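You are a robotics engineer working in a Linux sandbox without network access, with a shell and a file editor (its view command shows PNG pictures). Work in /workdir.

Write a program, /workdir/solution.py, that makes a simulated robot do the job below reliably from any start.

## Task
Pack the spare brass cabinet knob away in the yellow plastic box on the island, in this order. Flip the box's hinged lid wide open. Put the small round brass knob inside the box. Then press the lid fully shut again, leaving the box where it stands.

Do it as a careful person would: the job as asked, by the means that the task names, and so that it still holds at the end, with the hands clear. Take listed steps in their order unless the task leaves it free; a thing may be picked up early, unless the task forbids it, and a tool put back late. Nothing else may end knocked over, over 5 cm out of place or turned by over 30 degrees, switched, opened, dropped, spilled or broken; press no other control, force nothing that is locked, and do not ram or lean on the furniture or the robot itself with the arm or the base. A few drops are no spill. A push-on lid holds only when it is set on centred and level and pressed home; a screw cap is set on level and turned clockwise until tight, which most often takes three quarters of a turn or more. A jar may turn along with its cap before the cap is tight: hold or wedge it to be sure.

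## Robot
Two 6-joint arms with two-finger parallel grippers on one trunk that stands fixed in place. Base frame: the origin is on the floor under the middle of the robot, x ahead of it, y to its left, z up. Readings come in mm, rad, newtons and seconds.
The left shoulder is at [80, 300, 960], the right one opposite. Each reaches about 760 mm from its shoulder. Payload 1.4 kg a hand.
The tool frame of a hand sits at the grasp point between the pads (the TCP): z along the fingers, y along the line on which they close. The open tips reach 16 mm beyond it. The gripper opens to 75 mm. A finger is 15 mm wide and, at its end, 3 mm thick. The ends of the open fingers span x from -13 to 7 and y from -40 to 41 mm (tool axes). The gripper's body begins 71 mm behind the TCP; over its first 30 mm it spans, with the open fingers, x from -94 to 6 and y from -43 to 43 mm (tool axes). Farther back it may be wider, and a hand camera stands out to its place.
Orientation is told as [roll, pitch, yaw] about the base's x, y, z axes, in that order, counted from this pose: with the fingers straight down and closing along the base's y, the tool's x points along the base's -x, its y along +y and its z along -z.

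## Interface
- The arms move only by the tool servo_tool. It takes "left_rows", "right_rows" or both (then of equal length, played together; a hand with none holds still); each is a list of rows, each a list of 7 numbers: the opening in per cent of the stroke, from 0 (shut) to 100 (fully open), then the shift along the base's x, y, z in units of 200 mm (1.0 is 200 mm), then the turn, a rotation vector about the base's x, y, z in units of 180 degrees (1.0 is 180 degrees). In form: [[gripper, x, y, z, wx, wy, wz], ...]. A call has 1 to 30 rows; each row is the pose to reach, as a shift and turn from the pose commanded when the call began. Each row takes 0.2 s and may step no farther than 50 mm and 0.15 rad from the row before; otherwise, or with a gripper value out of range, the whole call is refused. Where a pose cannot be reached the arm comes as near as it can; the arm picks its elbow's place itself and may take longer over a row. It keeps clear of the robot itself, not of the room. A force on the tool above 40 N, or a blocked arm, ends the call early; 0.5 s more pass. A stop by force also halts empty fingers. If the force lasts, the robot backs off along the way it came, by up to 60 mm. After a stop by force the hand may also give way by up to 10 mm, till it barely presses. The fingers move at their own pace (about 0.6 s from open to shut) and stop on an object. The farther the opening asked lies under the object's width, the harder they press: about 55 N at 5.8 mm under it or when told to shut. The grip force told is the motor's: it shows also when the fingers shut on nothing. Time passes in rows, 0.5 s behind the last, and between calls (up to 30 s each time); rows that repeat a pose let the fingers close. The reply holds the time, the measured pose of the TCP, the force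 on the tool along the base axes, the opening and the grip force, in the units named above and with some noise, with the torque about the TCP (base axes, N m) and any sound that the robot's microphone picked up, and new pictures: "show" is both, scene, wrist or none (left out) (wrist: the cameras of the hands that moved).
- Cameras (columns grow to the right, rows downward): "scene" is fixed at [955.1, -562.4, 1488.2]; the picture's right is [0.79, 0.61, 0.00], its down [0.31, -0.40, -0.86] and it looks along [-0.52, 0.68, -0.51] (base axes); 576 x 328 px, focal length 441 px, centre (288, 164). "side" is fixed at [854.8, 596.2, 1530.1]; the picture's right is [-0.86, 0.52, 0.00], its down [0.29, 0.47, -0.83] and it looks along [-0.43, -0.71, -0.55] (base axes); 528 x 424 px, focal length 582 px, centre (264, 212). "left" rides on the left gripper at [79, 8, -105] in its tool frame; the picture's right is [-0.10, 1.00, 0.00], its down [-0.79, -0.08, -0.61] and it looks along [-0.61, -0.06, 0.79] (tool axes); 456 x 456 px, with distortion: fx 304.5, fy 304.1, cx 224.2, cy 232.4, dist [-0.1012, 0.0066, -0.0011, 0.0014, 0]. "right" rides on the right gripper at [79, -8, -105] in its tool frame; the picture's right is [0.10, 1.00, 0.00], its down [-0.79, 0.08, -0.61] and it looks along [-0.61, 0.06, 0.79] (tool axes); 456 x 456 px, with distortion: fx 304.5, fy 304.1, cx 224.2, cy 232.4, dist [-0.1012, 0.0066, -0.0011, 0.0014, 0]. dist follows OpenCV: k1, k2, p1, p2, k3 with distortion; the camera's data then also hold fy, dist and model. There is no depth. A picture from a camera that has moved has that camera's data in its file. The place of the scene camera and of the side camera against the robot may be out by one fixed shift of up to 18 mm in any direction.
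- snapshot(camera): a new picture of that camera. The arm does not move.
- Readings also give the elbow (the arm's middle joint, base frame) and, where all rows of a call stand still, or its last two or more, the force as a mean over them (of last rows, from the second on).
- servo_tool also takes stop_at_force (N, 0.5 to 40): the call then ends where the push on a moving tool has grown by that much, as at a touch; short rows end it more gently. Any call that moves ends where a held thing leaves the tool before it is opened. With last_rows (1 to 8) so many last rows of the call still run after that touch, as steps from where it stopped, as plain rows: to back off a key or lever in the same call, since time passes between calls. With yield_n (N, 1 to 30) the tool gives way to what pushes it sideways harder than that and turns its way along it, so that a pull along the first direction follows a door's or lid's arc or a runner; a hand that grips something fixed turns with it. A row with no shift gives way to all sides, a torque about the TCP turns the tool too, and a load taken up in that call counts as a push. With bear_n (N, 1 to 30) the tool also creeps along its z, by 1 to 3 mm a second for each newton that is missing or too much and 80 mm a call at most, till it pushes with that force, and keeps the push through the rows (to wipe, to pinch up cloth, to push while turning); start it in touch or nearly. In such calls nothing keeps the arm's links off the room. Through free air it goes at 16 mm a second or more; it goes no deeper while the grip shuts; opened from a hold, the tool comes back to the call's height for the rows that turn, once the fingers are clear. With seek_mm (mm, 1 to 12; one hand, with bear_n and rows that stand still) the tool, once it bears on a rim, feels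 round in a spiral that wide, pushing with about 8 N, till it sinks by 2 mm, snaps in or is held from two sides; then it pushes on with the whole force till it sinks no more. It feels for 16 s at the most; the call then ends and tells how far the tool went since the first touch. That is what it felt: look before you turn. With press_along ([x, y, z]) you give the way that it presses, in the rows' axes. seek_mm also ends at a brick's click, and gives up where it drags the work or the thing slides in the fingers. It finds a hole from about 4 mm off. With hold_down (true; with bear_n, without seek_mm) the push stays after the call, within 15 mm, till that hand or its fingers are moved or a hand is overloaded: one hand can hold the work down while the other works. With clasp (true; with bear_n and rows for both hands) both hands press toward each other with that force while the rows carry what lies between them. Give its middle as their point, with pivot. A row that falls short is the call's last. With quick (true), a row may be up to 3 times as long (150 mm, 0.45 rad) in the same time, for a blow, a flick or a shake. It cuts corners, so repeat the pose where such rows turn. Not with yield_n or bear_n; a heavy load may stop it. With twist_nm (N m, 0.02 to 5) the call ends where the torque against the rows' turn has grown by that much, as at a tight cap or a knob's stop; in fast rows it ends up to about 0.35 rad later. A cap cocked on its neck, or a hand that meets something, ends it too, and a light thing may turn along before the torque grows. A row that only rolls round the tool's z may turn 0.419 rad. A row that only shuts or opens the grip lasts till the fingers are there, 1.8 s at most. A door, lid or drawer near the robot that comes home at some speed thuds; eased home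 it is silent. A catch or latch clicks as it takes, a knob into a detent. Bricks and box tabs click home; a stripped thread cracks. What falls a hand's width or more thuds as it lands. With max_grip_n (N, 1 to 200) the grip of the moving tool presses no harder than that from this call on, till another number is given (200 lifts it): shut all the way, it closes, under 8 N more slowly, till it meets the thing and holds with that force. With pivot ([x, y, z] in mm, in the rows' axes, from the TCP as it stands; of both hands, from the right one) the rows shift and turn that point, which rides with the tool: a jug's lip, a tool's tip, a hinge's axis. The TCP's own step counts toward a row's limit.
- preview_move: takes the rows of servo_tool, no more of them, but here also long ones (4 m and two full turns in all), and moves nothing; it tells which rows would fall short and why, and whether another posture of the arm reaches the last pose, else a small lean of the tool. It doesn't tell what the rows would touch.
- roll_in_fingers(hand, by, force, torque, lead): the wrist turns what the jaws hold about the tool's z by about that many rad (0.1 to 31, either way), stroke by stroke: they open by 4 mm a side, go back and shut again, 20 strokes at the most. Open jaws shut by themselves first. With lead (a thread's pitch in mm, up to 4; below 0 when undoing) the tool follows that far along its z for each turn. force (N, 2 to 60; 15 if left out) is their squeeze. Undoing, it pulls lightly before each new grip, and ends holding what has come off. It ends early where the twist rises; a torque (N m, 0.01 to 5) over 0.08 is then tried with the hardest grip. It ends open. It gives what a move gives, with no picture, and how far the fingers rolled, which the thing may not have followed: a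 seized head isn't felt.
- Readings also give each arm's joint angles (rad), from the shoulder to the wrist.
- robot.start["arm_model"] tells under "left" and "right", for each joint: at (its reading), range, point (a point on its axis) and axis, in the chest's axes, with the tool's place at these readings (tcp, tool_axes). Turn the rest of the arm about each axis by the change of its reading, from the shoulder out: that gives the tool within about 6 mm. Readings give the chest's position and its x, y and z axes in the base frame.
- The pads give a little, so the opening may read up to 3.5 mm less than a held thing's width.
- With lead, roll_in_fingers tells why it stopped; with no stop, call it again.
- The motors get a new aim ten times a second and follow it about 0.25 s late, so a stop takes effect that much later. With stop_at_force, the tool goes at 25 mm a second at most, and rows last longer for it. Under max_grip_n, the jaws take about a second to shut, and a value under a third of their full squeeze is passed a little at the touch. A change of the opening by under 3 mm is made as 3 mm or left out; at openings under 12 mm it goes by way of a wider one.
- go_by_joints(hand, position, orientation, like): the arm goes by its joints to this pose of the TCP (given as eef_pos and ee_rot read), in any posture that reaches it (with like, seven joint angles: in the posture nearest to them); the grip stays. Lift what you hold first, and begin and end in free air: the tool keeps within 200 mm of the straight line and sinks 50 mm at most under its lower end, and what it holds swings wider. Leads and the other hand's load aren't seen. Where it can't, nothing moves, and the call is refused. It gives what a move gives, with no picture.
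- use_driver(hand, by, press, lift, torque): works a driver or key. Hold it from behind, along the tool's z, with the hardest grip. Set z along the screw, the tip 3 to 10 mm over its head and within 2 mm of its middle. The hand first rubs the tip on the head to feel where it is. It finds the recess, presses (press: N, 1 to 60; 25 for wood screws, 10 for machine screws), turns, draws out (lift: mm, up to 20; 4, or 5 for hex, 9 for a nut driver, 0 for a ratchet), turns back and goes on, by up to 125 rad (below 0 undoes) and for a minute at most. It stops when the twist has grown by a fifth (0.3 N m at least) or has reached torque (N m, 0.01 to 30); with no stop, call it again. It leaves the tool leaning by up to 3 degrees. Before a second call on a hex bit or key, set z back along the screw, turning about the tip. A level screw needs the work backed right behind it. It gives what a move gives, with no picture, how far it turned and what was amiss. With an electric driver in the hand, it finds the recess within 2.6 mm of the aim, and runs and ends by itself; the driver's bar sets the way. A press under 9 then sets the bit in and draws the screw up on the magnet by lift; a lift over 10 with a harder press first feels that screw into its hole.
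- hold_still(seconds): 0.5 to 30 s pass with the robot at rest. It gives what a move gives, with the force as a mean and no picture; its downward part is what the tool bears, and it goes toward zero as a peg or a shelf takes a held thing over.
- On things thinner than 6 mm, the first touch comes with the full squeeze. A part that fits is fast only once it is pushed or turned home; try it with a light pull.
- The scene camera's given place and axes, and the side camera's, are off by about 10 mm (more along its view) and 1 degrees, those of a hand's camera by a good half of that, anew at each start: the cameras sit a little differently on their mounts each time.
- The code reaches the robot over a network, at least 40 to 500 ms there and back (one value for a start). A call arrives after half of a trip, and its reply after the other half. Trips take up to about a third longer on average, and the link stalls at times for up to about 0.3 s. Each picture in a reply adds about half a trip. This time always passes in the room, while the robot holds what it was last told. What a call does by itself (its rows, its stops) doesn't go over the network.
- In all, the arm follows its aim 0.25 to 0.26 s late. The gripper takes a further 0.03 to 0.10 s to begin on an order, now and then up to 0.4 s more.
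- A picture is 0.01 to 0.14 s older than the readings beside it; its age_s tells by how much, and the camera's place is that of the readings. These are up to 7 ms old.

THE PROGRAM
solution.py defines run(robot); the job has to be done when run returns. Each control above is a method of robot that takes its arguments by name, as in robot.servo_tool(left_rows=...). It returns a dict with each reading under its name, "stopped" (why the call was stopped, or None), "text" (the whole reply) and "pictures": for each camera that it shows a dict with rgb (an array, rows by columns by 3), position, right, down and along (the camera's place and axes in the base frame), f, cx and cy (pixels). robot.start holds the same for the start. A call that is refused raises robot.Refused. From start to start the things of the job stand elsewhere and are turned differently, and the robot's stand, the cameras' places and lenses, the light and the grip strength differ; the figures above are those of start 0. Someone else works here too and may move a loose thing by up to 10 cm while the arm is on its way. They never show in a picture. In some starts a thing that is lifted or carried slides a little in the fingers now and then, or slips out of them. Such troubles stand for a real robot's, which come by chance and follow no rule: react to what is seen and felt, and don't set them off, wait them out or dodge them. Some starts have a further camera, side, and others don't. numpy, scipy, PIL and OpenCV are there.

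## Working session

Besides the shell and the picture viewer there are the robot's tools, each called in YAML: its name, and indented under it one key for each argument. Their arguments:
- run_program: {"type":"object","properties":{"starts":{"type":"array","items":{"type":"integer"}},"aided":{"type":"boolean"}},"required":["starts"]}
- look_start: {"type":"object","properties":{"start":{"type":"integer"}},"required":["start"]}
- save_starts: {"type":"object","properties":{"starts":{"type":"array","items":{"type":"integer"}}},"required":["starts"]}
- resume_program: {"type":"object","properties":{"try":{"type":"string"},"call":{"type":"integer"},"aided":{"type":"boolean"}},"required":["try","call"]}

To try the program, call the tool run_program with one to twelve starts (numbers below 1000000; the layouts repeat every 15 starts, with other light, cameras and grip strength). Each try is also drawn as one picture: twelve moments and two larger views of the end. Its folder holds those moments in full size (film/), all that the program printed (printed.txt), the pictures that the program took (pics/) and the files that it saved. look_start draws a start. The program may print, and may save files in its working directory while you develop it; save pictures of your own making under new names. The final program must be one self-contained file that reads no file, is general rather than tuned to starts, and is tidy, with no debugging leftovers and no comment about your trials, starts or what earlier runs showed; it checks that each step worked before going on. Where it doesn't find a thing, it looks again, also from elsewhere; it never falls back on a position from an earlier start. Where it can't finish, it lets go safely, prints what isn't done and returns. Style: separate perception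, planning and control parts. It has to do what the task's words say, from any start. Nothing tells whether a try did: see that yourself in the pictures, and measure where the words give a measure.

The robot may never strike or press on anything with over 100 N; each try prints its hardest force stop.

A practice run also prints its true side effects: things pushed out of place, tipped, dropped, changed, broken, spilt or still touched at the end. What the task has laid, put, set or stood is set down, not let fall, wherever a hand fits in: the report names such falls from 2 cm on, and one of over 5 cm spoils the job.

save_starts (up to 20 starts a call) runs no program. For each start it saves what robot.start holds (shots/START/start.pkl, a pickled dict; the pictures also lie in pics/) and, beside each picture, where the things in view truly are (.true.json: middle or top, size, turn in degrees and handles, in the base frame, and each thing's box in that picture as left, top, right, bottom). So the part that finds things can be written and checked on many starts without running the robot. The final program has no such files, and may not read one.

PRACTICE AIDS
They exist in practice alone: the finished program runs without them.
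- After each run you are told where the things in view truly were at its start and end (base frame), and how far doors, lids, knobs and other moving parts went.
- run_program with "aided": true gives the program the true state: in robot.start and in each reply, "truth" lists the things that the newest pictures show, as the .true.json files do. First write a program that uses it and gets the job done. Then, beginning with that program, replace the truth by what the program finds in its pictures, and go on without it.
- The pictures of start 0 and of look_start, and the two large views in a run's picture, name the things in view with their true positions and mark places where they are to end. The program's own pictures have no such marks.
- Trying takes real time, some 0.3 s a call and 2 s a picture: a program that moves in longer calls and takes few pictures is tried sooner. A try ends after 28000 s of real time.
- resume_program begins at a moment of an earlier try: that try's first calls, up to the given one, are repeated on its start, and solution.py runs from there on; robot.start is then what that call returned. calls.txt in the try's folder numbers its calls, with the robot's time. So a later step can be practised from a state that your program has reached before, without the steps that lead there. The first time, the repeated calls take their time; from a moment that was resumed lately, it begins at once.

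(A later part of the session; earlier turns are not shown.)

```bash
cd /workdir; cat dev/e29.py; echo ------; cat dev/e28.py; echo -----; cat runs/032_start10/printed.txt; cat runs/032_start1/printed.txt; cat runs/032_start13/printed.txt; ls runs | tail -5; cat runs/033*/printed.txt
```

```text
def pinch_pose(tilt,roll,twist=0):
    return holding(turn([np.radians(twist),0,0])@aim(180,tilt,roll),np.array([-6.5 if roll==0 else 6.5,0,16]),np.array([70.,0,43]))
def hook_pose(phi,alpha,roll,width,along=0):
    s=np.sign(phi);n=np.array([np.cos(np.radians(phi)),np.sin(np.radians(phi)),0]);t=np.cross([0,0,1],n)
    seat=np.array([HALF_DEPTH-CORNER,s*(HALF_LENGTH-CORNER),SEAM_Z])+n*(CORNER-0.6)+t*along
    R=aim(180+phi,alpha,roll);P=finger_points(width,[0])
    if width: P=P[(P@R.T)@n>0]
    d=(P@R.T)@n;pt=P[d<d.min()+0.1].mean(0)
    return holding(R,pt,seat),pt,n
def lidnow(H): return things(H.reply)['lunch box lid']['now']
def run(robot):
    hs=begin(robot);b0=tbox(robot.start);H,B=hs['left'],hs['right']
    if np.degrees(rotvec(b0.R)[2])%360>180: H,B=B,H
    pin=pinch_pose(40,0).shifted([1.5,0,0]);sd=H.arm.side
    go(H,plan_view(H.arm,H.box@pin,75,H.box,0,balls(B),[40,0,45]),75);see(H,'view')
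    go(H,H.arm.solve(H.box@pin.shifted([22,0,15])))
    for k in range(4):
        H.line(H.box@pin.shifted([18,0,3]),5);play(H,B);see(H,'near',tilt=0.02,yaw=0.04)
        H.line(H.box@pin.shifted([8,0,1]),4);play(H,B);H.settle(0.8,4);print('at',(H.box.inv()@H.pose).p-pin.p);H.line(H.box@pin.shifted([-1.5,0,0]),2.5);play(H,B)
        print('pre',(H.box.inv()@H.pose).p-pin.p,tr(H.reply))
        H.wait(3,60);play(H,B);print('pinch',H.width,H.reply[H.name+'_finger_force'],(H.box.inv()@H.pose).p-pin.p,tr(H.reply),*extra(H.reply))
        if H.width>66: break
        H.line(H.box@pin.shifted([8,0,1]),4).wait(2,75)
    c=[];phi=40;alpha=33
    for roll in (90,-90):
        T,pt,n=hook_pose(sd*phi,alpha,roll,0);q=B.arm.solve(B.box@T)
        c.append((B.arm.room(q),gap_between(arm_balls(B.arm,np.nan_to_num(q),0),balls(H)),T,pt,n))
    room,gap,T,pt,n=max(c,key=lambda c:min(c[0],0.1)*300+c[1]);print('HOOK room %.2f gap %.0f'%(room,gap),pt)
    seat=T@pt;B.point=pt;H.point=pin.inv()@(np.array([72,1.1*seat[1],48]))
    go(B,plan_view(B.arm,B.box@T,30,B.box,0,balls(H),seat*[.5,.6,1]),30);see(B,'bview')
    go(B,B.arm.solve(B.box@T.shifted(22*n+[0,0,22])),0);see(B,'bnear',tilt=0.02,yaw=0.04)
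    B.line(B.box@T.shifted(7*n+[0,0,3.5]),4);play(B,H);B.settle(1.0);B.line(B.box@T.shifted([0,0,2.5]),2);play(B,H)
    def rel(): d=B.box.inv()@B.pose@pt-seat;return np.array([d@n,d@np.cross([0,0,1],n),d[2]])
    def load(N,D,F,rows=4,**k):
        B.push(B.box.R@(-N*n+[0,0,-D]),rows);H.push(H.box.R@(N*n+[0,0,F]),rows);play(B,H,**k);f=B.box.R.T@wrench(B);d=pin.inv()@H.box.inv()@H.pose
        print(f'  N{N} D{D} F{F}',rel(),'f',np.array([f@n,f[2]]),'H',(H.box.inv()@H.pose).p-pin.p,np.degrees(pin.R@rotvec(d.R)),'rd %.0f %.0f'%(norm(B.reply[B.name+'_wrist_force']),norm(H.reply[H.name+'_wrist_force'])),lead(B),lead(H),100*(H.arm.solve(H.command)-H.q),H.width,tr(H.reply),*extra(H.reply));return rel()
    load(3,1,0);load(3,3,0);load(4,6,0)
    for F in [3,6,8]+list(range(10,30,1)):
        try: p=load(max(4,0.7*F//0.1/10),4+1.1*F//1,F,3)
        except Stopped as e: print(F,e);return
        if lidnow(H)>2.3 or p[2]<-12: break
    for cam in (H.name,'scene'): robot.snapshot(camera=cam)
    if lidnow(H)<2: return
    lip=np.array([72,0,50.]);grip=pin.inv()@lip
    def at(th,tilt): return H.box@holding(aim(180,tilt,0),grip,lid_pose(np.radians(th))@lip)
    th=lidnow(H);H.point=grip;H.goal=H.arm.solve(at(th,48));H.force=np.zeros(3);H.wait(2);B.push(B.box.R@(-2*n+[0,0,-10]),3);play(H,B);print('arc',tr(H.reply),rel())
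    tilt=48
    for to in (20,30,40,50,60,70,80,90,100):
        if to<th: continue
        ts=np.arange(max(48-to,tilt-12),75.);r=H.arm.room(H.arm.solve(at(to,ts)));gaps=gap_between(arm_balls(H.arm,np.nan_to_num(H.arm.solve(at(to,ts))),70),balls(B));ok=(r>0.05)&(gaps>5)
        if not ok.any(): print('no reach');break
        tilt=ts[ok][0];th=to
        H.line(at(th,tilt),7);play(H,B,show='wrist');print(th,tilt,H.width,H.reply[H.name+'_finger_force'],tr(H.reply),rel(),*extra(H.reply))
        if H.width<64: break
    for k in range(4): r=robot.hold_still(seconds=0.5);print(r['t'],tr(r),*extra(r))
------
def pinch_pose(tilt,roll,twist=0):
    return holding(turn([np.radians(twist),0,0])@aim(180,tilt,roll),np.array([-6.5 if roll==0 else 6.5,0,16]),np.array([70.,0,43]))
def hook_pose(phi,alpha,roll,width,along=0):
    s=np.sign(phi);n=np.array([np.cos(np.radians(phi)),np.sin(np.radians(phi)),0]);t=np.cross([0,0,1],n)
    seat=np.array([HALF_DEPTH-CORNER,s*(HALF_LENGTH-CORNER),SEAM_Z])+n*(CORNER-0.6)+t*along
    R=aim(180+phi,alpha,roll);P=finger_points(width,[0])
    if width: P=P[(P@R.T)@n>0]
    d=(P@R.T)@n;pt=P[d<d.min()+0.1].mean(0)
    return holding(R,pt,seat),pt,n
def lidnow(H): return things(H.reply)['lunch box lid']['now']
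def run(robot):
    hs=begin(robot);b0=tbox(robot.start);H,B=hs['left'],hs['right']
    if np.degrees(rotvec(b0.R)[2])%360>180: H,B=B,H
    pin=pinch_pose(48,0);sd=H.arm.side
    go(H,plan_view(H.arm,H.box@pin,75,H.box,0,balls(B),[40,0,45]),75);see(H,'view')
    go(H,H.arm.solve(H.box@pin.shifted([22,0,15])))
    for k in range(4):
        H.line(H.box@pin.shifted([18,0,3]),5);play(H,B);see(H,'near',tilt=0.02,yaw=0.04)
        H.line(H.box@pin.shifted([8,0,1]),4);play(H,B);H.settle(0.8,4);print('at',(H.box.inv()@H.pose).p-pin.p);H.line(H.box@pin.shifted([-1.5,0,0]),2.5);play(H,B)
        print('pre',(H.box.inv()@H.pose).p-pin.p,tr(H.reply))
        H.wait(3,60);play(H,B);print('pinch',H.width,H.reply[H.name+'_finger_force'],(H.box.inv()@H.pose).p-pin.p,tr(H.reply),*extra(H.reply))
        if H.width>66: break
        H.line(H.box@pin.shifted([8,0,1]),4).wait(2,75)
    c=[];phi=60;alpha=30
    for roll in (90,-90):
        T,pt,n=hook_pose(sd*phi,alpha,roll,0);q=B.arm.solve(B.box@T)
        c.append((B.arm.room(q),gap_between(arm_balls(B.arm,np.nan_to_num(q),0),balls(H)),T,pt,n))
    room,gap,T,pt,n=max(c,key=lambda c:min(c[0],0.1)*300+c[1]);print('HOOK room %.2f gap %.0f'%(room,gap),pt)
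    seat=T@pt;B.point=pt;H.point=pin.inv()@(np.array([72,1.1*seat[1],48]))
    go(B,plan_view(B.arm,B.box@T,30,B.box,0,balls(H),seat*[.5,.6,1]),30);see(B,'bview')
    go(B,B.arm.solve(B.box@T.shifted(22*n+[0,0,22])),0);see(B,'bnear',tilt=0.02,yaw=0.04)
    B.line(B.box@T.shifted(7*n+[0,0,3.5]),4);play(B,H);B.settle(1.0);B.line(B.box@T.shifted([0,0,2.5]),2);play(B,H)
    def rel(): d=B.box.inv()@B.pose@pt-seat;return np.array([d@n,d@np.cross([0,0,1],n),d[2]])
    def load(N,D,F,rows=4,**k):
        B.push(B.box.R@(-N*n+[0,0,-D]),rows);H.push(H.box.R@(N*n+[0,0,F]),rows);play(B,H,**k);f=B.box.R.T@wrench(B);d=pin.inv()@H.box.inv()@H.pose
        print(f'  N{N} D{D} F{F}',rel(),'f',np.array([f@n,f[2]]),'H',(H.box.inv()@H.pose).p-pin.p,np.degrees(pin.R@rotvec(d.R)),'rd %.0f %.0f'%(norm(B.reply[B.name+'_wrist_force']),norm(H.reply[H.name+'_wrist_force'])),lead(B),lead(H),H.width,tr(H.reply),*extra(H.reply));return rel()
    load(3,1,0);load(3,3,0);load(4,6,0)
    for F in range(2,23,2):
        p=load(4,5+1.1*F//1,F)
        if lidnow(H)>2.3 or p[2]<-12: break
    for cam in (H.name,'scene'): robot.snapshot(camera=cam)
    if lidnow(H)<2: return
    lip=np.array([72,0,50.]);grip=pin.inv()@lip
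    def at(th,tilt): return H.box@holding(aim(180,tilt,0),grip,lid_pose(np.radians(th))@lip)
    th=lidnow(H);H.point=grip;H.goal=H.arm.solve(at(th,48));H.force=np.zeros(3);H.wait(2);B.push(B.box.R@(-2*n+[0,0,-10]),3);play(H,B);print('arc',tr(H.reply),rel())
    tilt=48
    for to in (20,30,40,50,60,70,80,90,100):
        if to<th: continue
        ts=np.arange(max(48-to,tilt-12),75.);r=H.arm.room(H.arm.solve(at(to,ts)));gaps=gap_between(arm_balls(H.arm,np.nan_to_num(H.arm.solve(at(to,ts))),70),balls(B));ok=(r>0.05)&(gaps>5)
        if not ok.any(): print('no reach');break
        tilt=ts[ok][0];th=to
        H.line(at(th,tilt),7);play(H,B,show='wrist');print(th,tilt,H.width,H.reply[H.name+'_finger_force'],tr(H.reply),rel(),*extra(H.reply))
        if H.width<64: break
    for k in range(4): r=robot.hold_still(seconds=0.5);print(r['t'],tr(r),*extra(r))
-----
view right sup 0.84 208 sd [0.3 0.2 0.2] moved [ 0.9  6.3 -5.9] [ 1.  -1.3  0.1] ang 0.0
near right sup 0.93 154 sd [0.3 0.2 0.1] moved [-3.2  1.6 -0.9] [ 0.2  0.1 -0.4] ang 0.0
at [ 7.5 -0.1  1.9]
pre [-1.1 -0.3 -0.1]  box 520,82,911 -65 t0 lid -0.0
pinch 69.4 53.5 [-1.1 -0.4  0. ]  box 520,82,912 -65 t0 lid 0.0
HOOK room 0.45 gap 49 [ 0. -3. 16.]
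bview left sup 0.86 148 sd [1.1 0.3 0.8] moved [-9.3 -2.3  3.9] [0.3 0.1 2.2] ang 0.0
bnear left sup 0.87 164 sd [0.6 0.3 0.5] moved [ 0.5  0.5 -0.8] [-0.  -0.2  0.2] ang 0.0
  N3 D1 F0 [-7.5 -1.7  6.1] f [-2.2 -0.9] H [ 0.7 -4.4 -0. ] [-0.4 -0.5  1.1] rd 3 2 11 17 [ 1.   0.9 -0.1  3.1 -5.1 -1.1] 69.4  box 520,82,912 -65 t0 lid -0.0
  N3 D3 F0 [-5.5 -2.9 -0.2] f [-0.9 -0.6] H [ 0.7 -4.4 -0. ] [-0.4 -0.6  1. ] rd 3 2 3 17 [ 1.   0.9 -0.1  3.1 -4.9 -1.1] 69.4  box 520,82,912 -65 t0 lid -0.0
  N4 D6 F0 [-4.9 -3.7 -1.5] f [-1.8 -3.4] H [ 1.  -4.8 -0.2] [-0.4 -0.7  1.6] rd 5 3 13 23 [ 1.7  1.1  0.1  4.2 -6.3 -0.8] 69.4  box 519,83,912 -64 t0 lid -0.0
  N4 D7.0 F3 [-4.7 -3.5 -1.9] f [-1.6 -4.1] H [ 0.5 -5.5  0.5] [-0.6 -0.6  1.5] rd 5 4 19 25 [ 1.7 -1.  -1.3 -0.7 -7.8  0.9] 69.4  box 519,83,912 -64 t0 lid 0.0
  N4.1 D10.0 F6 [-4.1 -3.6 -2.7] f [-1.8 -7.1] H [ 0.1 -5.9  1.1] [-0.8 -0.5  1.5] rd 6 6 39 45 [ 1.8 -3.  -2.8 -5.3 -9.4  2.9] 69.4  box 519,84,912 -64 t0 lid 0.1
  N5.5 D12.0 F8 [-4.1 -4.1 -3. ] f [-3.2 -9.2] H [ 0.3 -6.3  1.9] [-0.9 -0.3  1.6] rd 9 7 44 62 [  2.7  -4.2  -3.6  -6.9 -12.9   3.5] 69.4  box 519,84,912 -64 t0 lid 0.1
  N6.9 D15.0 F10 [-3.9 -5.  -3.8] f [ -4.2 -11.9] H [-2.6 -7.9 20. ] [-1.8  1.8  1.7] rd 12 8 55 66 [  3.7  -2.7  -3.3  -8.6 -16.3   4.5] 69.4  box 519,85,912 -64 t0 lid 7.6
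arc  box 519,85,912 -64 t0 lid 3.4 [-2.9 -3.7 -3.6]
20 36.0 69.4 53.4  box 519,84,913 -65 t1 lid 15.8 [-2.8 -4.1 -3.7]
30 33.0 69.2 52.5  box 526,88,917 -65 t4 lid 26.8 [ 27.2  -9.1 -36. ]
40 39.0 69.2 52.4  box 541,91,921 -65 t8 lid 28.7 [ 27.3  -9.3 -36.2]
50 44.0 69.2 51.5  box 560,100,928 -64 t13 lid 34.2 [ 27.4  -9.3 -36.3]
60 50.0 69.2 51.9  box 593,117,939 -64 t26 lid 41.0 [ 27.6  -9.2 -36.4]
70 56.0 69.2 51.5  box 623,128,948 -64 t37 lid 48.7 [ 27.8  -9.4 -36.4]
80 61.0 69.2 52.0  box 651,142,957 -64 t38 lid 45.9 [ 27.9  -9.6 -36.5]
90 66.0 69.2 52.4  box 679,153,966 -65 t42 lid 44.8 [ 28.   -9.5 -36.6]
100 71.0 69.2 51.4  box 710,170,971 -64 t48 lid 46.3 [ 28.   -9.6 -36.7]
64.0  box 710,169,971 -64 t48 lid 46.3
65.2  box 710,169,971 -64 t48 lid 46.3
66.3  box 710,169,971 -64 t48 lid 46.3
67.5  box 710,169,971 -64 t48 lid 46.3
view right sup 0.79 195 sd [0.3 0.2 0.2] moved [ 0.1  5.2 -1.2] [ 0.5 -0.6  0.5] ang 0.0
near right sup 0.84 143 sd [0.4 0.3 0.1] moved [-2.2  0.9 -0.5] [ 0.2  0.1 -0.4] ang 0.0
at [8.2 0.3 1.6]
pre [-1.3  0.2  0.8]  box 489,128,911 -68 t0 lid -0.0
pinch 69.4 51.5 [-1.4 -0.2  0.6]  box 489,128,912 -68 t0 lid -0.0
HOOK room 0.64 gap 52 [ 0. -3. 16.]
bview left sup 0.86 150 sd [0.9 0.3 0.7] moved [  3.    0.9 -11. ] [-1.7 -1.1 -1.1] ang 0.0
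bnear left sup 0.92 173 sd [0.5 0.2 0.5] moved [-0.1  0.3  1.2] [-0.2 -0.2  0.1] ang 0.0
  N3 D1 F0 [-8.6 -1.3  6.1] f [-2.1 -0.8] H [ 0.8 -3.7  0.7] [-0.6 -0.7  0.9] rd 7 6 9 17 [ 1.4  1.1  0.   2.  -4.8 -1.4] 69.4  box 489,128,912 -68 t0 lid 0.0
  N3 D3 F0 [-7.7 -3.5  3.8] f [-1.8 -2.1] H [ 0.8 -3.7  0.7] [-0.6 -0.7  1. ] rd 2 5 3 17 [ 1.4  1.1  0.   2.  -4.8 -1.4] 69.4  box 489,128,912 -68 t0 lid -0.0
  N4 D6 F0 [-5.8 -3.7 -0.9] f [-1.8 -3.2] H [ 1.6 -4.9  0.9] [-0.6 -0.8  1.3] rd 4 5 10 23 [ 2.   0.9  0.5  2.3 -6.4 -1.2] 69.4  box 488,129,912 -68 t0 lid 0.0
  N4 D7.0 F3 [-5.6 -3.8 -1.1] f [-1.9 -4.5] H [ 1.  -5.3  2. ] [-0.9 -0.7  1.2] rd 6 7 16 27 [ 2.  -1.  -1.  -2.8 -7.4  0.4] 69.4  box 488,129,912 -68 t0 lid 0.1
  N4.1 D10.0 F6 [-5.1 -3.9 -1.8] f [-1.8 -7.1] H [ 0.4 -5.7  2.6] [-1.2 -0.7  1.1] rd 9 9 33 49 [ 2.2 -3.2 -2.4 -7.7 -8.4  2.1] 69.4  box 488,130,912 -68 t0 lid 0.0
  N5.5 D12.0 F8 [-5.1 -4.6 -2. ] f [-3.1 -9.1] H [ 0.6 -6.4  3.1] [-1.2 -0.5  1.2] rd 11 6 37 68 [  3.1  -4.6  -3.3 -10.1 -11.8   2.9] 69.4  box 488,130,912 -68 t0 lid 0.1
  N6.9 D15.0 F10 [-4.9 -5.2 -2.5] f [ -4.8 -12.4] H [ 0.4 -7.2  4.2] [-1.5 -0.5  1.3] rd 12 8 47 86 [  4.1  -5.8  -4.  -12.5 -15.3   3.5] 69.4  box 488,130,912 -67 t0 lid 0.2
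11 stopped in row 3 (right hand): the arm was blocked; the commanded pose is now the measured one
view left sup 0.96 237 sd [0.2 0.1 0.1] moved [-2.8 -0.7 -0.5] [-1.2  0.2 -1.4] ang 0.0
near left sup 0.94 164 sd [0.3 0.2 0.1] moved [ 0.6 -0.2 -0.5] [-0.1 -0.3  0.2] ang 0.0
at [ 7.9 -0.1  0.5]
pre [-0.7  0.4  0.7]  box 593,81,912 -117 t0 lid -0.0
pinch 59.9 0.1 [-0.7  0.5  0.5]  box 594,81,912 -117 t0 lid -0.0
near left sup 0.96 161 sd [0.3 0.2 0.1] moved [-2.7 -1.3  1.3] [0.1 0.1 0.1] ang 0.0
at [8.1 0.4 0.5]
pre [-1.1 -0.  -0.4]  box 594,81,912 -117 t0 lid -0.0
pinch 69.1 45.4 [-1.   0.2 -0.2]  box 595,82,912 -117 t0 lid 0.0
HOOK room 0.13 gap 50 [ 0.  3. 16.]
bview right sup 0.85 138 sd [0.9 0.2 0.7] moved [ -0.7 -11.8  16.2] [-2.1  1.2 -0.2] ang 0.0
bnear right sup 0.83 159 sd [0.7 0.3 0.6] moved [ 0.1  1.8 -3. ] [ 0.8 -0.2 -0.5] ang 0.0
  N3 D1 F0 [-7.4  2.8  6.2] f [-2.  -1.5] H [-0.5  3.1 -0.4] [ 0.3 -0.6 -0.5] rd 3 5 7 20 [ 1.5  0.9  0.5  4.8 -3.1 -0.8] 69.1  box 594,82,912 -118 t0 lid -0.0
  N3 D3 F0 [-5.5  4.9 -1.7] f [-1.2 -1.9] H [-0.5  3.3 -0.4] [ 0.3 -0.6 -0.5] rd 5 4 9 20 [ 1.5  0.9  0.5  4.8 -3.3 -0.8] 69.1  box 594,81,912 -118 t0 lid -0.0
  N4 D6 F0 [-5.   5.  -2.5] f [-2.4 -4.9] H [-0.3  3.6 -0.4] [ 0.4 -0.6 -0.6] rd 6 6 28 27 [ 1.9  0.9  0.7  6.6 -4.6 -1.2] 69.1  box 594,81,912 -118 t0 lid -0.0
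  N4 D7.0 F3 [-4.8  4.9 -3. ] f [-2.4 -5.8] H [-0.9  3.7  0.4] [ 0.4 -0.5 -0.5] rd 7 3 36 22 [ 2.  -0.8 -0.4  3.  -7.1  0.8] 69.1  box 594,81,912 -118 t0 lid 0.0
  N4.1 D10.0 F6 [-4.2  4.9 -4.1] f [-2.5 -8.7] H [-0.8  3.8  1.2] [ 0.5 -0.4 -0.5] rd 9 6 59 34 [  2.   -2.4  -1.6  -0.4 -10.    2.6] 69.1  box 594,81,912 -118 t0 lid 0.1
  N5.5 D12.0 F8 [ 11.1  16.5 -43.9] f [-0.3 -3.4] H [-5.4 28.8  9.3] [ 5.3  0.8 -4.2] rd 7 4 26 24 [ 0.8 -3.5 -0.4 -1.2 -4.5  1.4] 71.0  box 586,56,912 -116 t0 lid 0.0
032_start10
032_start13
033_start1
033_start10
033_start13
view right sup 0.78 206 sd [0.3 0.2 0.2] moved [ 0.5  5.9 -3.4] [ 0.8 -0.9  0.2] ang 0.0
near right sup 0.86 133 sd [0.3 0.2 0.4] moved [-2.3 -0.5  1.6] [ 0.   0.9 -0.4] ang 0.0
at [8.6 0.7 1. ]
pre [-1.   0.1 -0.4]  box 489,128,911 -68 t0 lid -0.0
pinch 69.1 49.7 [-1.3  0.  -0.1]  box 489,129,912 -69 t0 lid 0.0
bview left sup 0.78 132 sd [0.9 0.2 0.7] moved [ 4.2  0.5 -9.8] [-1.4 -1.1 -1.6] ang 0.0
45 30 room 0.75 gap 46 sup 0.90 [-5.4 -3.1 -0.6] 2.6/11.3 1.6/11.2 0.8/11.3 end [-2.7 -3.2 -3.6]  box 488,131,912 -68 t0 lid -0.0 69.1
60 30 room 0.76 gap 52 sup 0.69 [-4.6 -2.1 -0.7] 2.4/11.2 1.9/11.8 0.5/11.1 end [-2.1 -2.1 -3.2]  box 488,132,912 -68 t0 lid -0.0 69.1
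75 30 room 0.63 gap 59 sup 0.72 [-2.7 -2.5 -0.7] 2.4/11.2 1.6/11.3 0.6/11.3 end [-0.4 -3.  -2.9]  box 493,126,912 -69 t0 lid 0.0 69.1
90 30 room 0.43 gap 60 sup 0.72 [-2.4  1.1 -1.7] 2.5/12.2 1.6/12.3 0.6/12.3 end [-0.4  0.5 -3.5]  box 493,127,912 -69 t0 lid 0.0 69.1
45 22 room 0.67 gap 35 sup 0.87 [-6.3 -2.1 -0.2] 2.4/11.2 1.2/11.1 0.1/10.9 end [-3.8 -3.  -2.2]  box 492,128,912 -69 t0 lid 0.0 69.1
60 22 room 0.61 gap 42 sup 0.80 [-5.  -2.4  0. ] 2.0/10.7 1.2/10.9 0.2/10.7 end [-2.9 -2.9 -2.1]  box 492,129,912 -69 t0 lid -0.0 69.1
75 22 room 0.51 gap 47 sup 0.76 [-3.1 -3.3 -0.9] 2.1/10.9 1.1/10.8 0.4/11.2 end [-0.8 -4.4 -2.6]  box 492,129,912 -69 t0 lid -0.0 69.1
90 22 room 0.35 gap 52 sup 0.78 [-1.8  0.3 -1.9] 2.1/12.5 1.2/12.6 0.2/12.6 end [ 0.8 -0.6 -3.9]  box 492,129,912 -69 t0 lid -0.0 69.1
60 38 room 0.87 gap 63 sup 0.64 [-3.  -1.7 -0.7] 3.7/10.8 2.7/10.8 1.8/10.8 end [ 28.3   7.  -40.1]  box 491,130,912 -68 t0 lid -0.0 69.1
60 16 room 0.49 gap 39 sup 0.83 [-5.5 -3.2  1.5] 1.8/10.3 0.8/10.4 -0.0/10.7 end [-2.4 -4.4 -2.3]  box 491,131,912 -68 t0 lid 0.0 69.1
view right sup 0.80 181 sd [0.5 0.2 0.2] moved [ 0.8  6.  -8.7] [ 0.9 -1.5  0.1] ang 0.0
near right sup 0.92 140 sd [0.4 0.2 0.5] moved [-3.6  1.7  0.8] [ 0.4  0.3 -0.6] ang 0.0
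at [ 6.7 -1.9  2.8]
pre [ 0.1 -0.2 -1.8]  box 520,82,911 -65 t0 lid -0.0
pinch 69.2 52.1 [-1.2 -0.7 -1.2]  box 521,83,912 -65 t0 lid 0.0
bview left sup 0.75 130 sd [1.  0.2 0.8] moved [-9.6 -3.   1.4] [-0.1  0.1  2.1] ang 0.0
45 30 room 0.55 gap 45 sup 0.80 [-5.1 -2.4 -1. ] 2.4/11.1 1.5/11.1 0.7/11.3 end [-1.9 -2.  -4.6]  box 520,85,912 -65 t0 lid -0.0 69.2
60 30 room 0.82 gap 51 sup 0.56 [-4.6 -1.7 -0.1] 2.4/11.0 1.6/11.3 0.7/11.1 end [-1.8 -1.5 -3.2]  box 521,84,912 -65 t0 lid -0.0 69.2
75 30 room 0.76 gap 56 sup 0.69 [-3.4 -1.2 -0.2] 2.5/11.1 1.4/11.0 0.4/10.9 end [-1.5 -1.7 -2.7]  box 522,83,912 -65 t0 lid 0.0 69.2
90 30 room 0.58 gap 61 sup 0.73 [-3.2 -1.2  0.4] 2.0/10.6 0.9/10.6 0.1/11.0 end [-0.7 -2.6 -2.6]  box 522,83,912 -65 t0 lid -0.0 69.2
45 22 room 0.52 gap 28 sup 0.86 [-6.8 -3.2  0.1] 1.1/9.1 0.4/9.4 -0.6/9.5 end [-3.4 -3.7 -4.3]  box 522,83,912 -65 t0 lid -0.0 69.2
60 22 room 0.67 gap 39 sup 0.77 [-4.8 -2.5 -0.5] 1.9/10.4 1.0/10.2 0.3/10.9 end [-1.6 -4.  -3.1]  box 523,83,912 -65 t0 lid -0.0 69.2
75 22 room 0.60 gap 45 sup 0.71 [-4.1 -1.7 -0.6] 2.0/10.9 1.0/10.8 0.1/10.8 end [-1.1 -2.5 -2.8]  box 523,83,912 -65 t0 lid -0.0 69.2
90 22 room 0.44 gap 50 sup 0.73 [-3.2 -2.1  0.2] 1.7/10.5 0.9/10.9 0.0/10.9 end [-0.5 -3.  -2.5]  box 523,83,912 -65 t0 lid -0.0 69.2
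60 38 room 0.82 gap 61 sup 0.59 [-3.  -1.5 -1.4] 3.4/10.7 2.3/10.7 1.4/10.7 end [ 31.6   4.5 -44.8]  box 523,84,912 -65 t0 lid 0.0 69.2
60 16 room 0.52 gap 34 sup 0.80 [-5.  -1.2  0.1] 1.5/9.8 0.7/10.2 -0.3/10.0 end [-1.9 -2.  -3.4]  box 523,84,912 -65 t0 lid 0.0 69.2
view left sup 0.92 261 sd [0.2 0.1 0.1] moved [-3.  -1.8 -0.4] [-1.4  0.1 -1. ] ang 0.0
near left sup 0.95 155 sd [0.3 0.2 0.3] moved [0.2 1.3 0.2] [ 0.   0.7 -0.2] ang 0.0
at [ 9.8  2.1 -2.8]
pre [-2.1 -0.9 -1.1]  box 591,82,912 -117 t0 lid -0.0
pinch 69.1 46.2 [-1.8 -0.  -0.8]  box 592,83,912 -118 t0 lid 0.0
bview right sup 0.77 135 sd [0.9 0.3 0.7] moved [  2.9 -10.9  14.6] [-1.7  1.2 -0.5] ang 0.0
45 30 room 0.21 gap 44 sup 0.72 [-3.9  6.8 -8.6] end [  1.7  21.8 -44.1]  box 583,70,912 -121 t0 lid -0.0 69.1
60 30 room 0.50 gap 42 sup 0.55 [-3.3  6.7 -8.7] end [  1.6  17.  -43. ]  box 580,64,912 -121 t0 lid -0.0 69.1
75 30 room 0.77 gap 55 sup 0.65 [-1.7  2.  -9.4] end [  5.2   5.9 -43.6]  box 579,61,912 -121 t0 lid -0.0 69.1
90 30 room 0.63 gap 60 sup 0.69 [-3.2 -0.6 -7.7] end [ -0.2  -2.3 -43.2]  box 581,63,912 -121 t0 lid 0.0 69.1
45 22 room 0.16 gap 35 sup 0.76 [-7.8  3.5 -3.7] 1.0/10.1 0.3/10.2 -0.8/10.2 end [ 28.8  12.5 -47. ]  box 591,80,912 -117 t0 lid 0.0 69.1
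60 22 room 0.48 gap 42 sup 0.78 [-2.2  0.3 -2.1] 0.4/9.7 -0.4/9.8  the force on the tool passed its limit  end [ 30.6   1.6 -43.1]  box 591,80,912 -117 t0 lid 0.0 69.1
75 22 room 0.51 gap 39 sup 0.73 [-0.6  1.2 -2.7] 1.1/10.1 0.3/10.3 -0.7/10.3 end [ 33.6  -0.8 -43.9]  box 592,80,912 -118 t0 lid -0.0 69.1
90 22 room 0.29 gap 44 sup 0.77 [-0.9 -0.6 -2.8] end [  5.3  -5.7 -42.6]  box 587,73,912 -119 t0 lid -0.0 69.1
60 38 room 0.51 gap 58 sup 0.66 [  1.3   6.3 -14.3] end [  8.5  13.7 -43.7]  box 578,62,912 -122 t0 lid -0.0 69.1
60 16 room 0.37 gap 30 sup 0.80 [-4.   4.5 -2.6] 1.0/10.3 0.1/10.2 -0.5/10.6 end [-0.8  4.6 -6. ]  box 585,74,912 -119 t0 lid -0.0 69.1
```

View /workdir/start0/pics/000_scene.png

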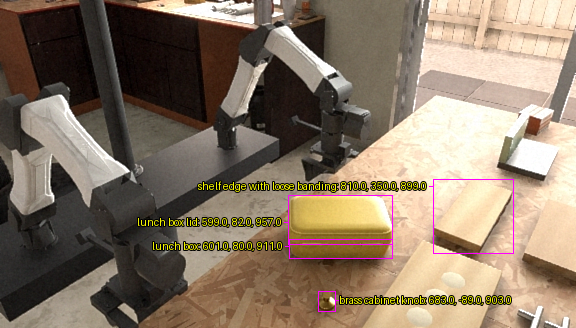

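```bash
cd /workdir; ls runs/032_start10 runs/032_start10/pics runs/032_start10/film; cat dev/cm.py dev/mont.py; cat runs/032_start10/calls.txt | head -30
```

```text
runs/032_start10:
calls.txt
film
film.png
pics
printed.txt
solution.py

runs/032_start10/film:
00_0s.png
01_8s.png
02_14s.png
03_19s.png
04_27s.png
05_33s.png
06_44s.png
07_47s.png
08_53s.png
09_60s.png
10_65s.png
11_68s.png

runs/032_start10/pics:
000_left.json
000_left.png
000_right.json
000_right.png
000_scene.json
000_scene.png
000_side.json
000_side.png
002_left.json
002_left.png
003_right.json
003_right.png
006_right.json
006_right.png
009_right.json
009_right.png
021_left.json
021_left.png
023_left.json
023_left.png
039_right.json
039_right.png
040_scene.json
040_scene.png
042_right.json
042_right.png
043_right.json
043_right.png
044_right.json
044_right.png
046_right.json
046_right.png
047_right.json
047_right.png
048_right.json
048_right.png
049_right.json
049_right.png
051_right.json
051_right.png
052_right.json
052_right.png
import sys,cv2,numpy as np
sys.path.insert(0,'/workdir/dev')
from mont import mont
# cm.py cols scale x0 y0 x1 y1 files
c,k,x0,y0,x1,y1=map(int,sys.argv[1:7]);ims=[]
for f in sys.argv[7:]:
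    im=cv2.imread(f)[y0:y1,x0:x1];im=(255*(im/255.)**0.75).astype(np.uint8);im=cv2.resize(im,None,fx=k,fy=k,interpolation=cv2.INTER_CUBIC)
    cv2.putText(im,f.split('/')[-3][-7:]+' '+f.split('/')[-1][:5],(3,14),0,0.5,(255,0,255),1);ims.append(im)
mont(ims,'/workdir/dev/m.png',c)
import sys,cv2,numpy as np
def mont(files,out,cols=3,w=None):
    ims=[cv2.imread(f) if isinstance(f,str) else f for f in files]
    if w: ims=[cv2.resize(i,(w,int(i.shape[0]*w/i.shape[1])),interpolation=cv2.INTER_AREA if w<i.shape[1] else cv2.INTER_CUBIC) for i in ims]
    H=max(i.shape[0] for i in ims);W=max(i.shape[1] for i in ims)
    rows=(len(ims)+cols-1)//cols
    M=np.zeros((rows*H,cols*W,3),np.uint8)
    for k,i in enumerate(ims):
        M[k//cols*H:k//cols*H+i.shape[0],k%cols*W:k%cols*W+i.shape[1]]=i
    cv2.imwrite(out,M)
if __name__=='__main__':
    mont(sys.argv[4:],sys.argv[1],int(sys.argv[2]),int(sys.argv[3]) or None)
1 1.6 s servo_tool
2 1.8 s snapshot
3 3.2 s snapshot
4 8.0 s servo_tool
5 8.2 s snapshot
6 10.6 s servo_tool
7 11.9 s servo_tool
8 12.1 s snapshot
9 14.0 s servo_tool
10 15.3 s servo_tool
11 16.6 s servo_tool
12 17.9 s servo_tool
13 19.2 s servo_tool
14 20.7 s servo_tool
15 22.1 s servo_tool
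16 27.1 s servo_tool
17 27.2 s snapshot
18 29.3 s servo_tool
19 29.4 s snapshot
20 32.0 s servo_tool
21 33.3 s servo_tool
22 34.5 s servo_tool
23 35.8 s servo_tool
24 37.3 s servo_tool
25 38.7 s servo_tool
26 40.2 s servo_tool
27 41.7 s servo_tool
28 43.0 s servo_tool
29 44.2 s servo_tool
30 45.5 s servo_tool
```

```bash
cd /workdir; python3 dev/cm.py 3 1 0 0 456 456 runs/032_start10/pics/006_right.png runs/032_start10/pics/009_right.png runs/032_start10/pics/021_left.png runs/032_start10/pics/023_left.png runs/032_start10/pics/039_right.png runs/032_start10/pics/044_right.png
```

```text
(no output)
```

View /workdir/dev/m.png

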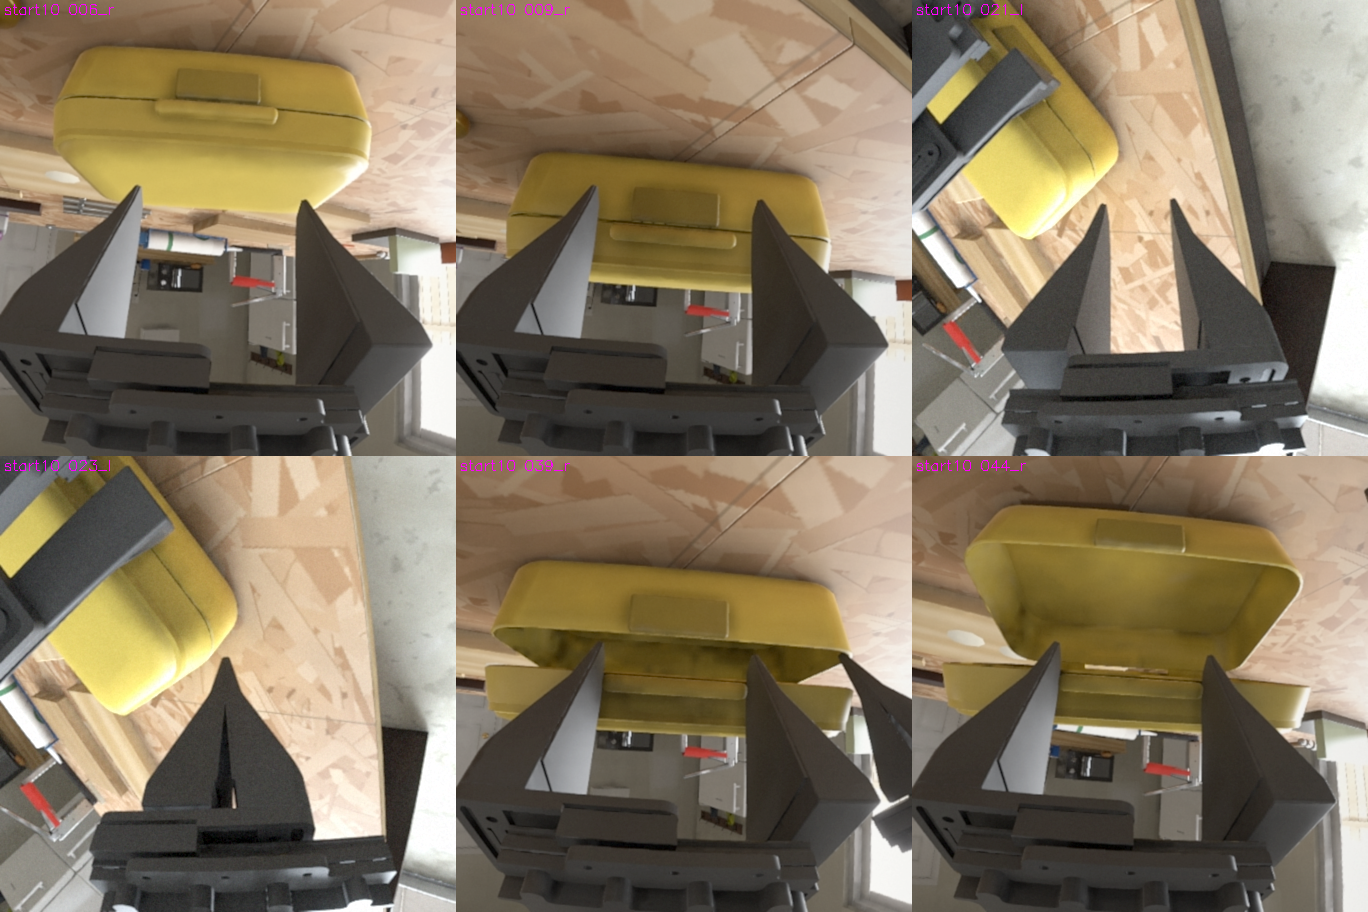

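```bash
cd /workdir; grep -l "lid_pose" dev/e*.py | tr '\n' ' '; grep -n "lid 105\|lid 10[0-9]" runs/*/printed.txt | cut -c1-60 | awk -F: '{print $1}' | uniq -c
```

```text
dev/e25.py dev/e28.py dev/e29.py       1 runs/028_start10/printed.txt
```

```bash
cd /workdir; cat dev/e25.py | tail -32 | cut -c1-330; tail -22 runs/028_start10/printed.txt | cut -c1-200
```

```text
        print(tag,'A',p,'back',B.box.inv()@B.pose@B.point,'F',H.box.R.T@wrench(H),'M %.1f'%((H.box.R.T@H.reply[name+'_wrist_torque'])[0]*10*pry.side),'Fb',B.box.R.T@wrench(B),lead(H),lead(B),tr(H.reply),*extra(H.reply));return p
    for top in (5,8,12,17):
        B.line(B.box@back.pose.shifted([-5,0,0]),5);play(B,H);B.settle()
        see(H,'near',tilt=0.02,yaw=0.04)
        H.line(H.box@pry.pose(0,[8,0,3.5]),4);play(H,B);H.settle(0.7)
        B.line(B.box@back.pose,2);H.line(H.box@pry.pose(0,[0,0,3]),2);play(H,B)
        show('touch');la=lb=0;sk=back.force[1]/back.force[0]
        for N in np.linspace(0,top,int(top/4)+2)[1:]:
            H.push(H.box.R@[-N,-sk*N+la,-0.35*N],4);B.push(B.box.R@(back.force*N+[0,lb,0]),4);play(H,B);p0=H.box.inv()@H.pose@H.point
            la=-0.25*(p0[1]-pry.seat[1]);lb=-0.25*((B.box.inv()@B.pose@B.point)[1]-(back.pose@B.point)[1])
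        show(f'N{top}')
        for k in range(1,9):
            for d in (-0.75,-0.5,-0.25,0): H.step(H.arm.solve(H.box@pry.pose(6.5*(k+d),[0,0,max(3-k,0)])))
            play(H,B,show='wrist' if k==3 else 'none');p=show(f'tw {6.5*k}')
            if lidnow(H)>2.3 or things(H.reply)['lunch box']['tilt']>3 or norm(p-p0)>10: break
        H.push(np.zeros(3),10);B.push(np.zeros(3),10);play(H,B);show('unload')
        B.line(B.pose.shifted(B.box.R@[-15,0,5]));H.line(H.pose.shifted(H.box.R@[18,0,5]),4).line(H.box@pry.pose(0,[25,0,15]));play(H,B,show='wrist');show('out')
        if lidnow(H)>2: break
    else: return
    print('POPPED',top)
    B.line(B.pose.shifted([0,0,80]));play(B,H);go(B,B.arm.solve(Pose(aim(0,20),[360,330*B.arm.side,1030])))
    H.angle=0.045;see(H,'ajar',tilt=0.02,yaw=0.04)
    def at(th,depth,tilt=50):
        R=aim(180+pry.side*max(pry.yaw-18,0),tilt,-90*pry.side)
        return H.box@holding(R,pry.corner*[0,1,1],lid_pose(np.radians(th))@[69-depth,pry.side*15,43])
    H.line(at(1,-10),5).line(at(1,-1),3).line(at(8,0),3).line(at(10,10),3);play(H,B,show='wrist');print('in',tr(H.reply))
    th=10
    for to in (30,15,50,35,65,55,75,65,85,95):
        for t in np.linspace(th,to,int(abs(to-th)/4)+2)[1:]: H.step(H.arm.solve(at(t,10,50+max(t-30,0)*0.3)))
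        th=to;play(H,B,show='wrist' if to in(50,95) else 'none');print(to,'room %.2f'%H.arm.room(H.goal),tr(H.reply),*extra(H.reply))
    H.read(robot.hold_still(seconds=2));print(tr(H.reply),*extra(H.reply))
    for c in robot.start['pictures']: robot.snapshot(camera=c)
tw 6.5 A [66.3 40.6 43.9] back [-61.4  26.   49.7] F [-7.  -0.6 -2.2] M 1.5 Fb [ 6.3  0.1 -1.5] 27 31  box 517,80,912 -62 t0 lid 0.0
tw 13.0 A [66.3 40.4 43.4] back [-61.4  26.   49.7] F [-6.8 -0.7 -2.7] M 1.7 Fb [ 6.3  0.1 -1.6] 28 31  box 517,80,912 -62 t0 lid 0.1
tw 19.5 A [66.5 40.3 42.8] back [-61.4  26.   49.8] F [-7.1 -0.9 -2.7] M 1.5 Fb [ 6.3  0.1 -1.6] 29 31  box 517,80,912 -62 t0 lid 0.3
tw 26.0 A [66.6 40.1 42.3] back [-61.4  26.   49.8] F [-7.1 -0.8 -2. ] M 1.4 Fb [ 6.3  0.1 -1.6] 31 31  box 517,80,912 -62 t0 lid 0.6
tw 32.5 A [66.6 40.3 41.9] back [-61.4  26.   49.8] F [-6.  -0.7 -0.9] M 0.9 Fb [ 6.3  0.1 -1.6] 32 31  box 517,80,912 -62 t0 lid 0.9
tw 39.0 A [65.3 40.8 43.2] back [-61.4  25.8  49.6] F [-5.  -0.3 -0.3] M 0.9 Fb [ 6.3  0.2 -1.5] 30 31  box 516,80,912 -62 t0 lid 2.6
unload A [67.9 41.1 41.9] back [-65.3  24.9  52.6] F [2.5 0.5 2.3] M -0.2 Fb [-0.3  0.   0.3] 6 5  box 515,80,912 -61 t0 lid 2.6
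out A [93.  42.4 60.3] back [-80.7  24.9  58.8] F [ 0.8 -0.1  0.9] M -1.2 Fb [ 0.8 -1.9 -0.6] 3 7  box 515,80,912 -61 t0 lid 2.6
POPPED 8
ajar right sup 0.70 122 sd [0.5 0.3 0.6] moved [ 0.8 -2.3 -0.5] [0.4 0.2 0.8] ang 2.6
in  box 523,85,912 -61 t0 lid 6.2
30 room 0.69  box 526,87,912 -61 t0 lid 24.7
15 room 0.69  box 526,87,912 -61 t0 lid 9.8
50 room 0.65  box 528,89,912 -61 t0 lid 43.8
35 room 0.68  box 531,90,912 -60 t0 lid 26.9
65 room 0.63  box 532,90,912 -60 t0 lid 57.0
55 room 0.64  box 536,91,912 -60 t0 lid 44.1
75 room 0.61  box 536,91,912 -60 t0 lid 65.2
65 room 0.63  box 536,91,912 -60 t0 lid 51.2
85 room 0.59  box 535,90,912 -60 t0 lid 74.1
95 room 0.57  box 535,90,912 -60 t0 lid 97.1
 box 535,90,912 -60 t0 lid 105.0
```

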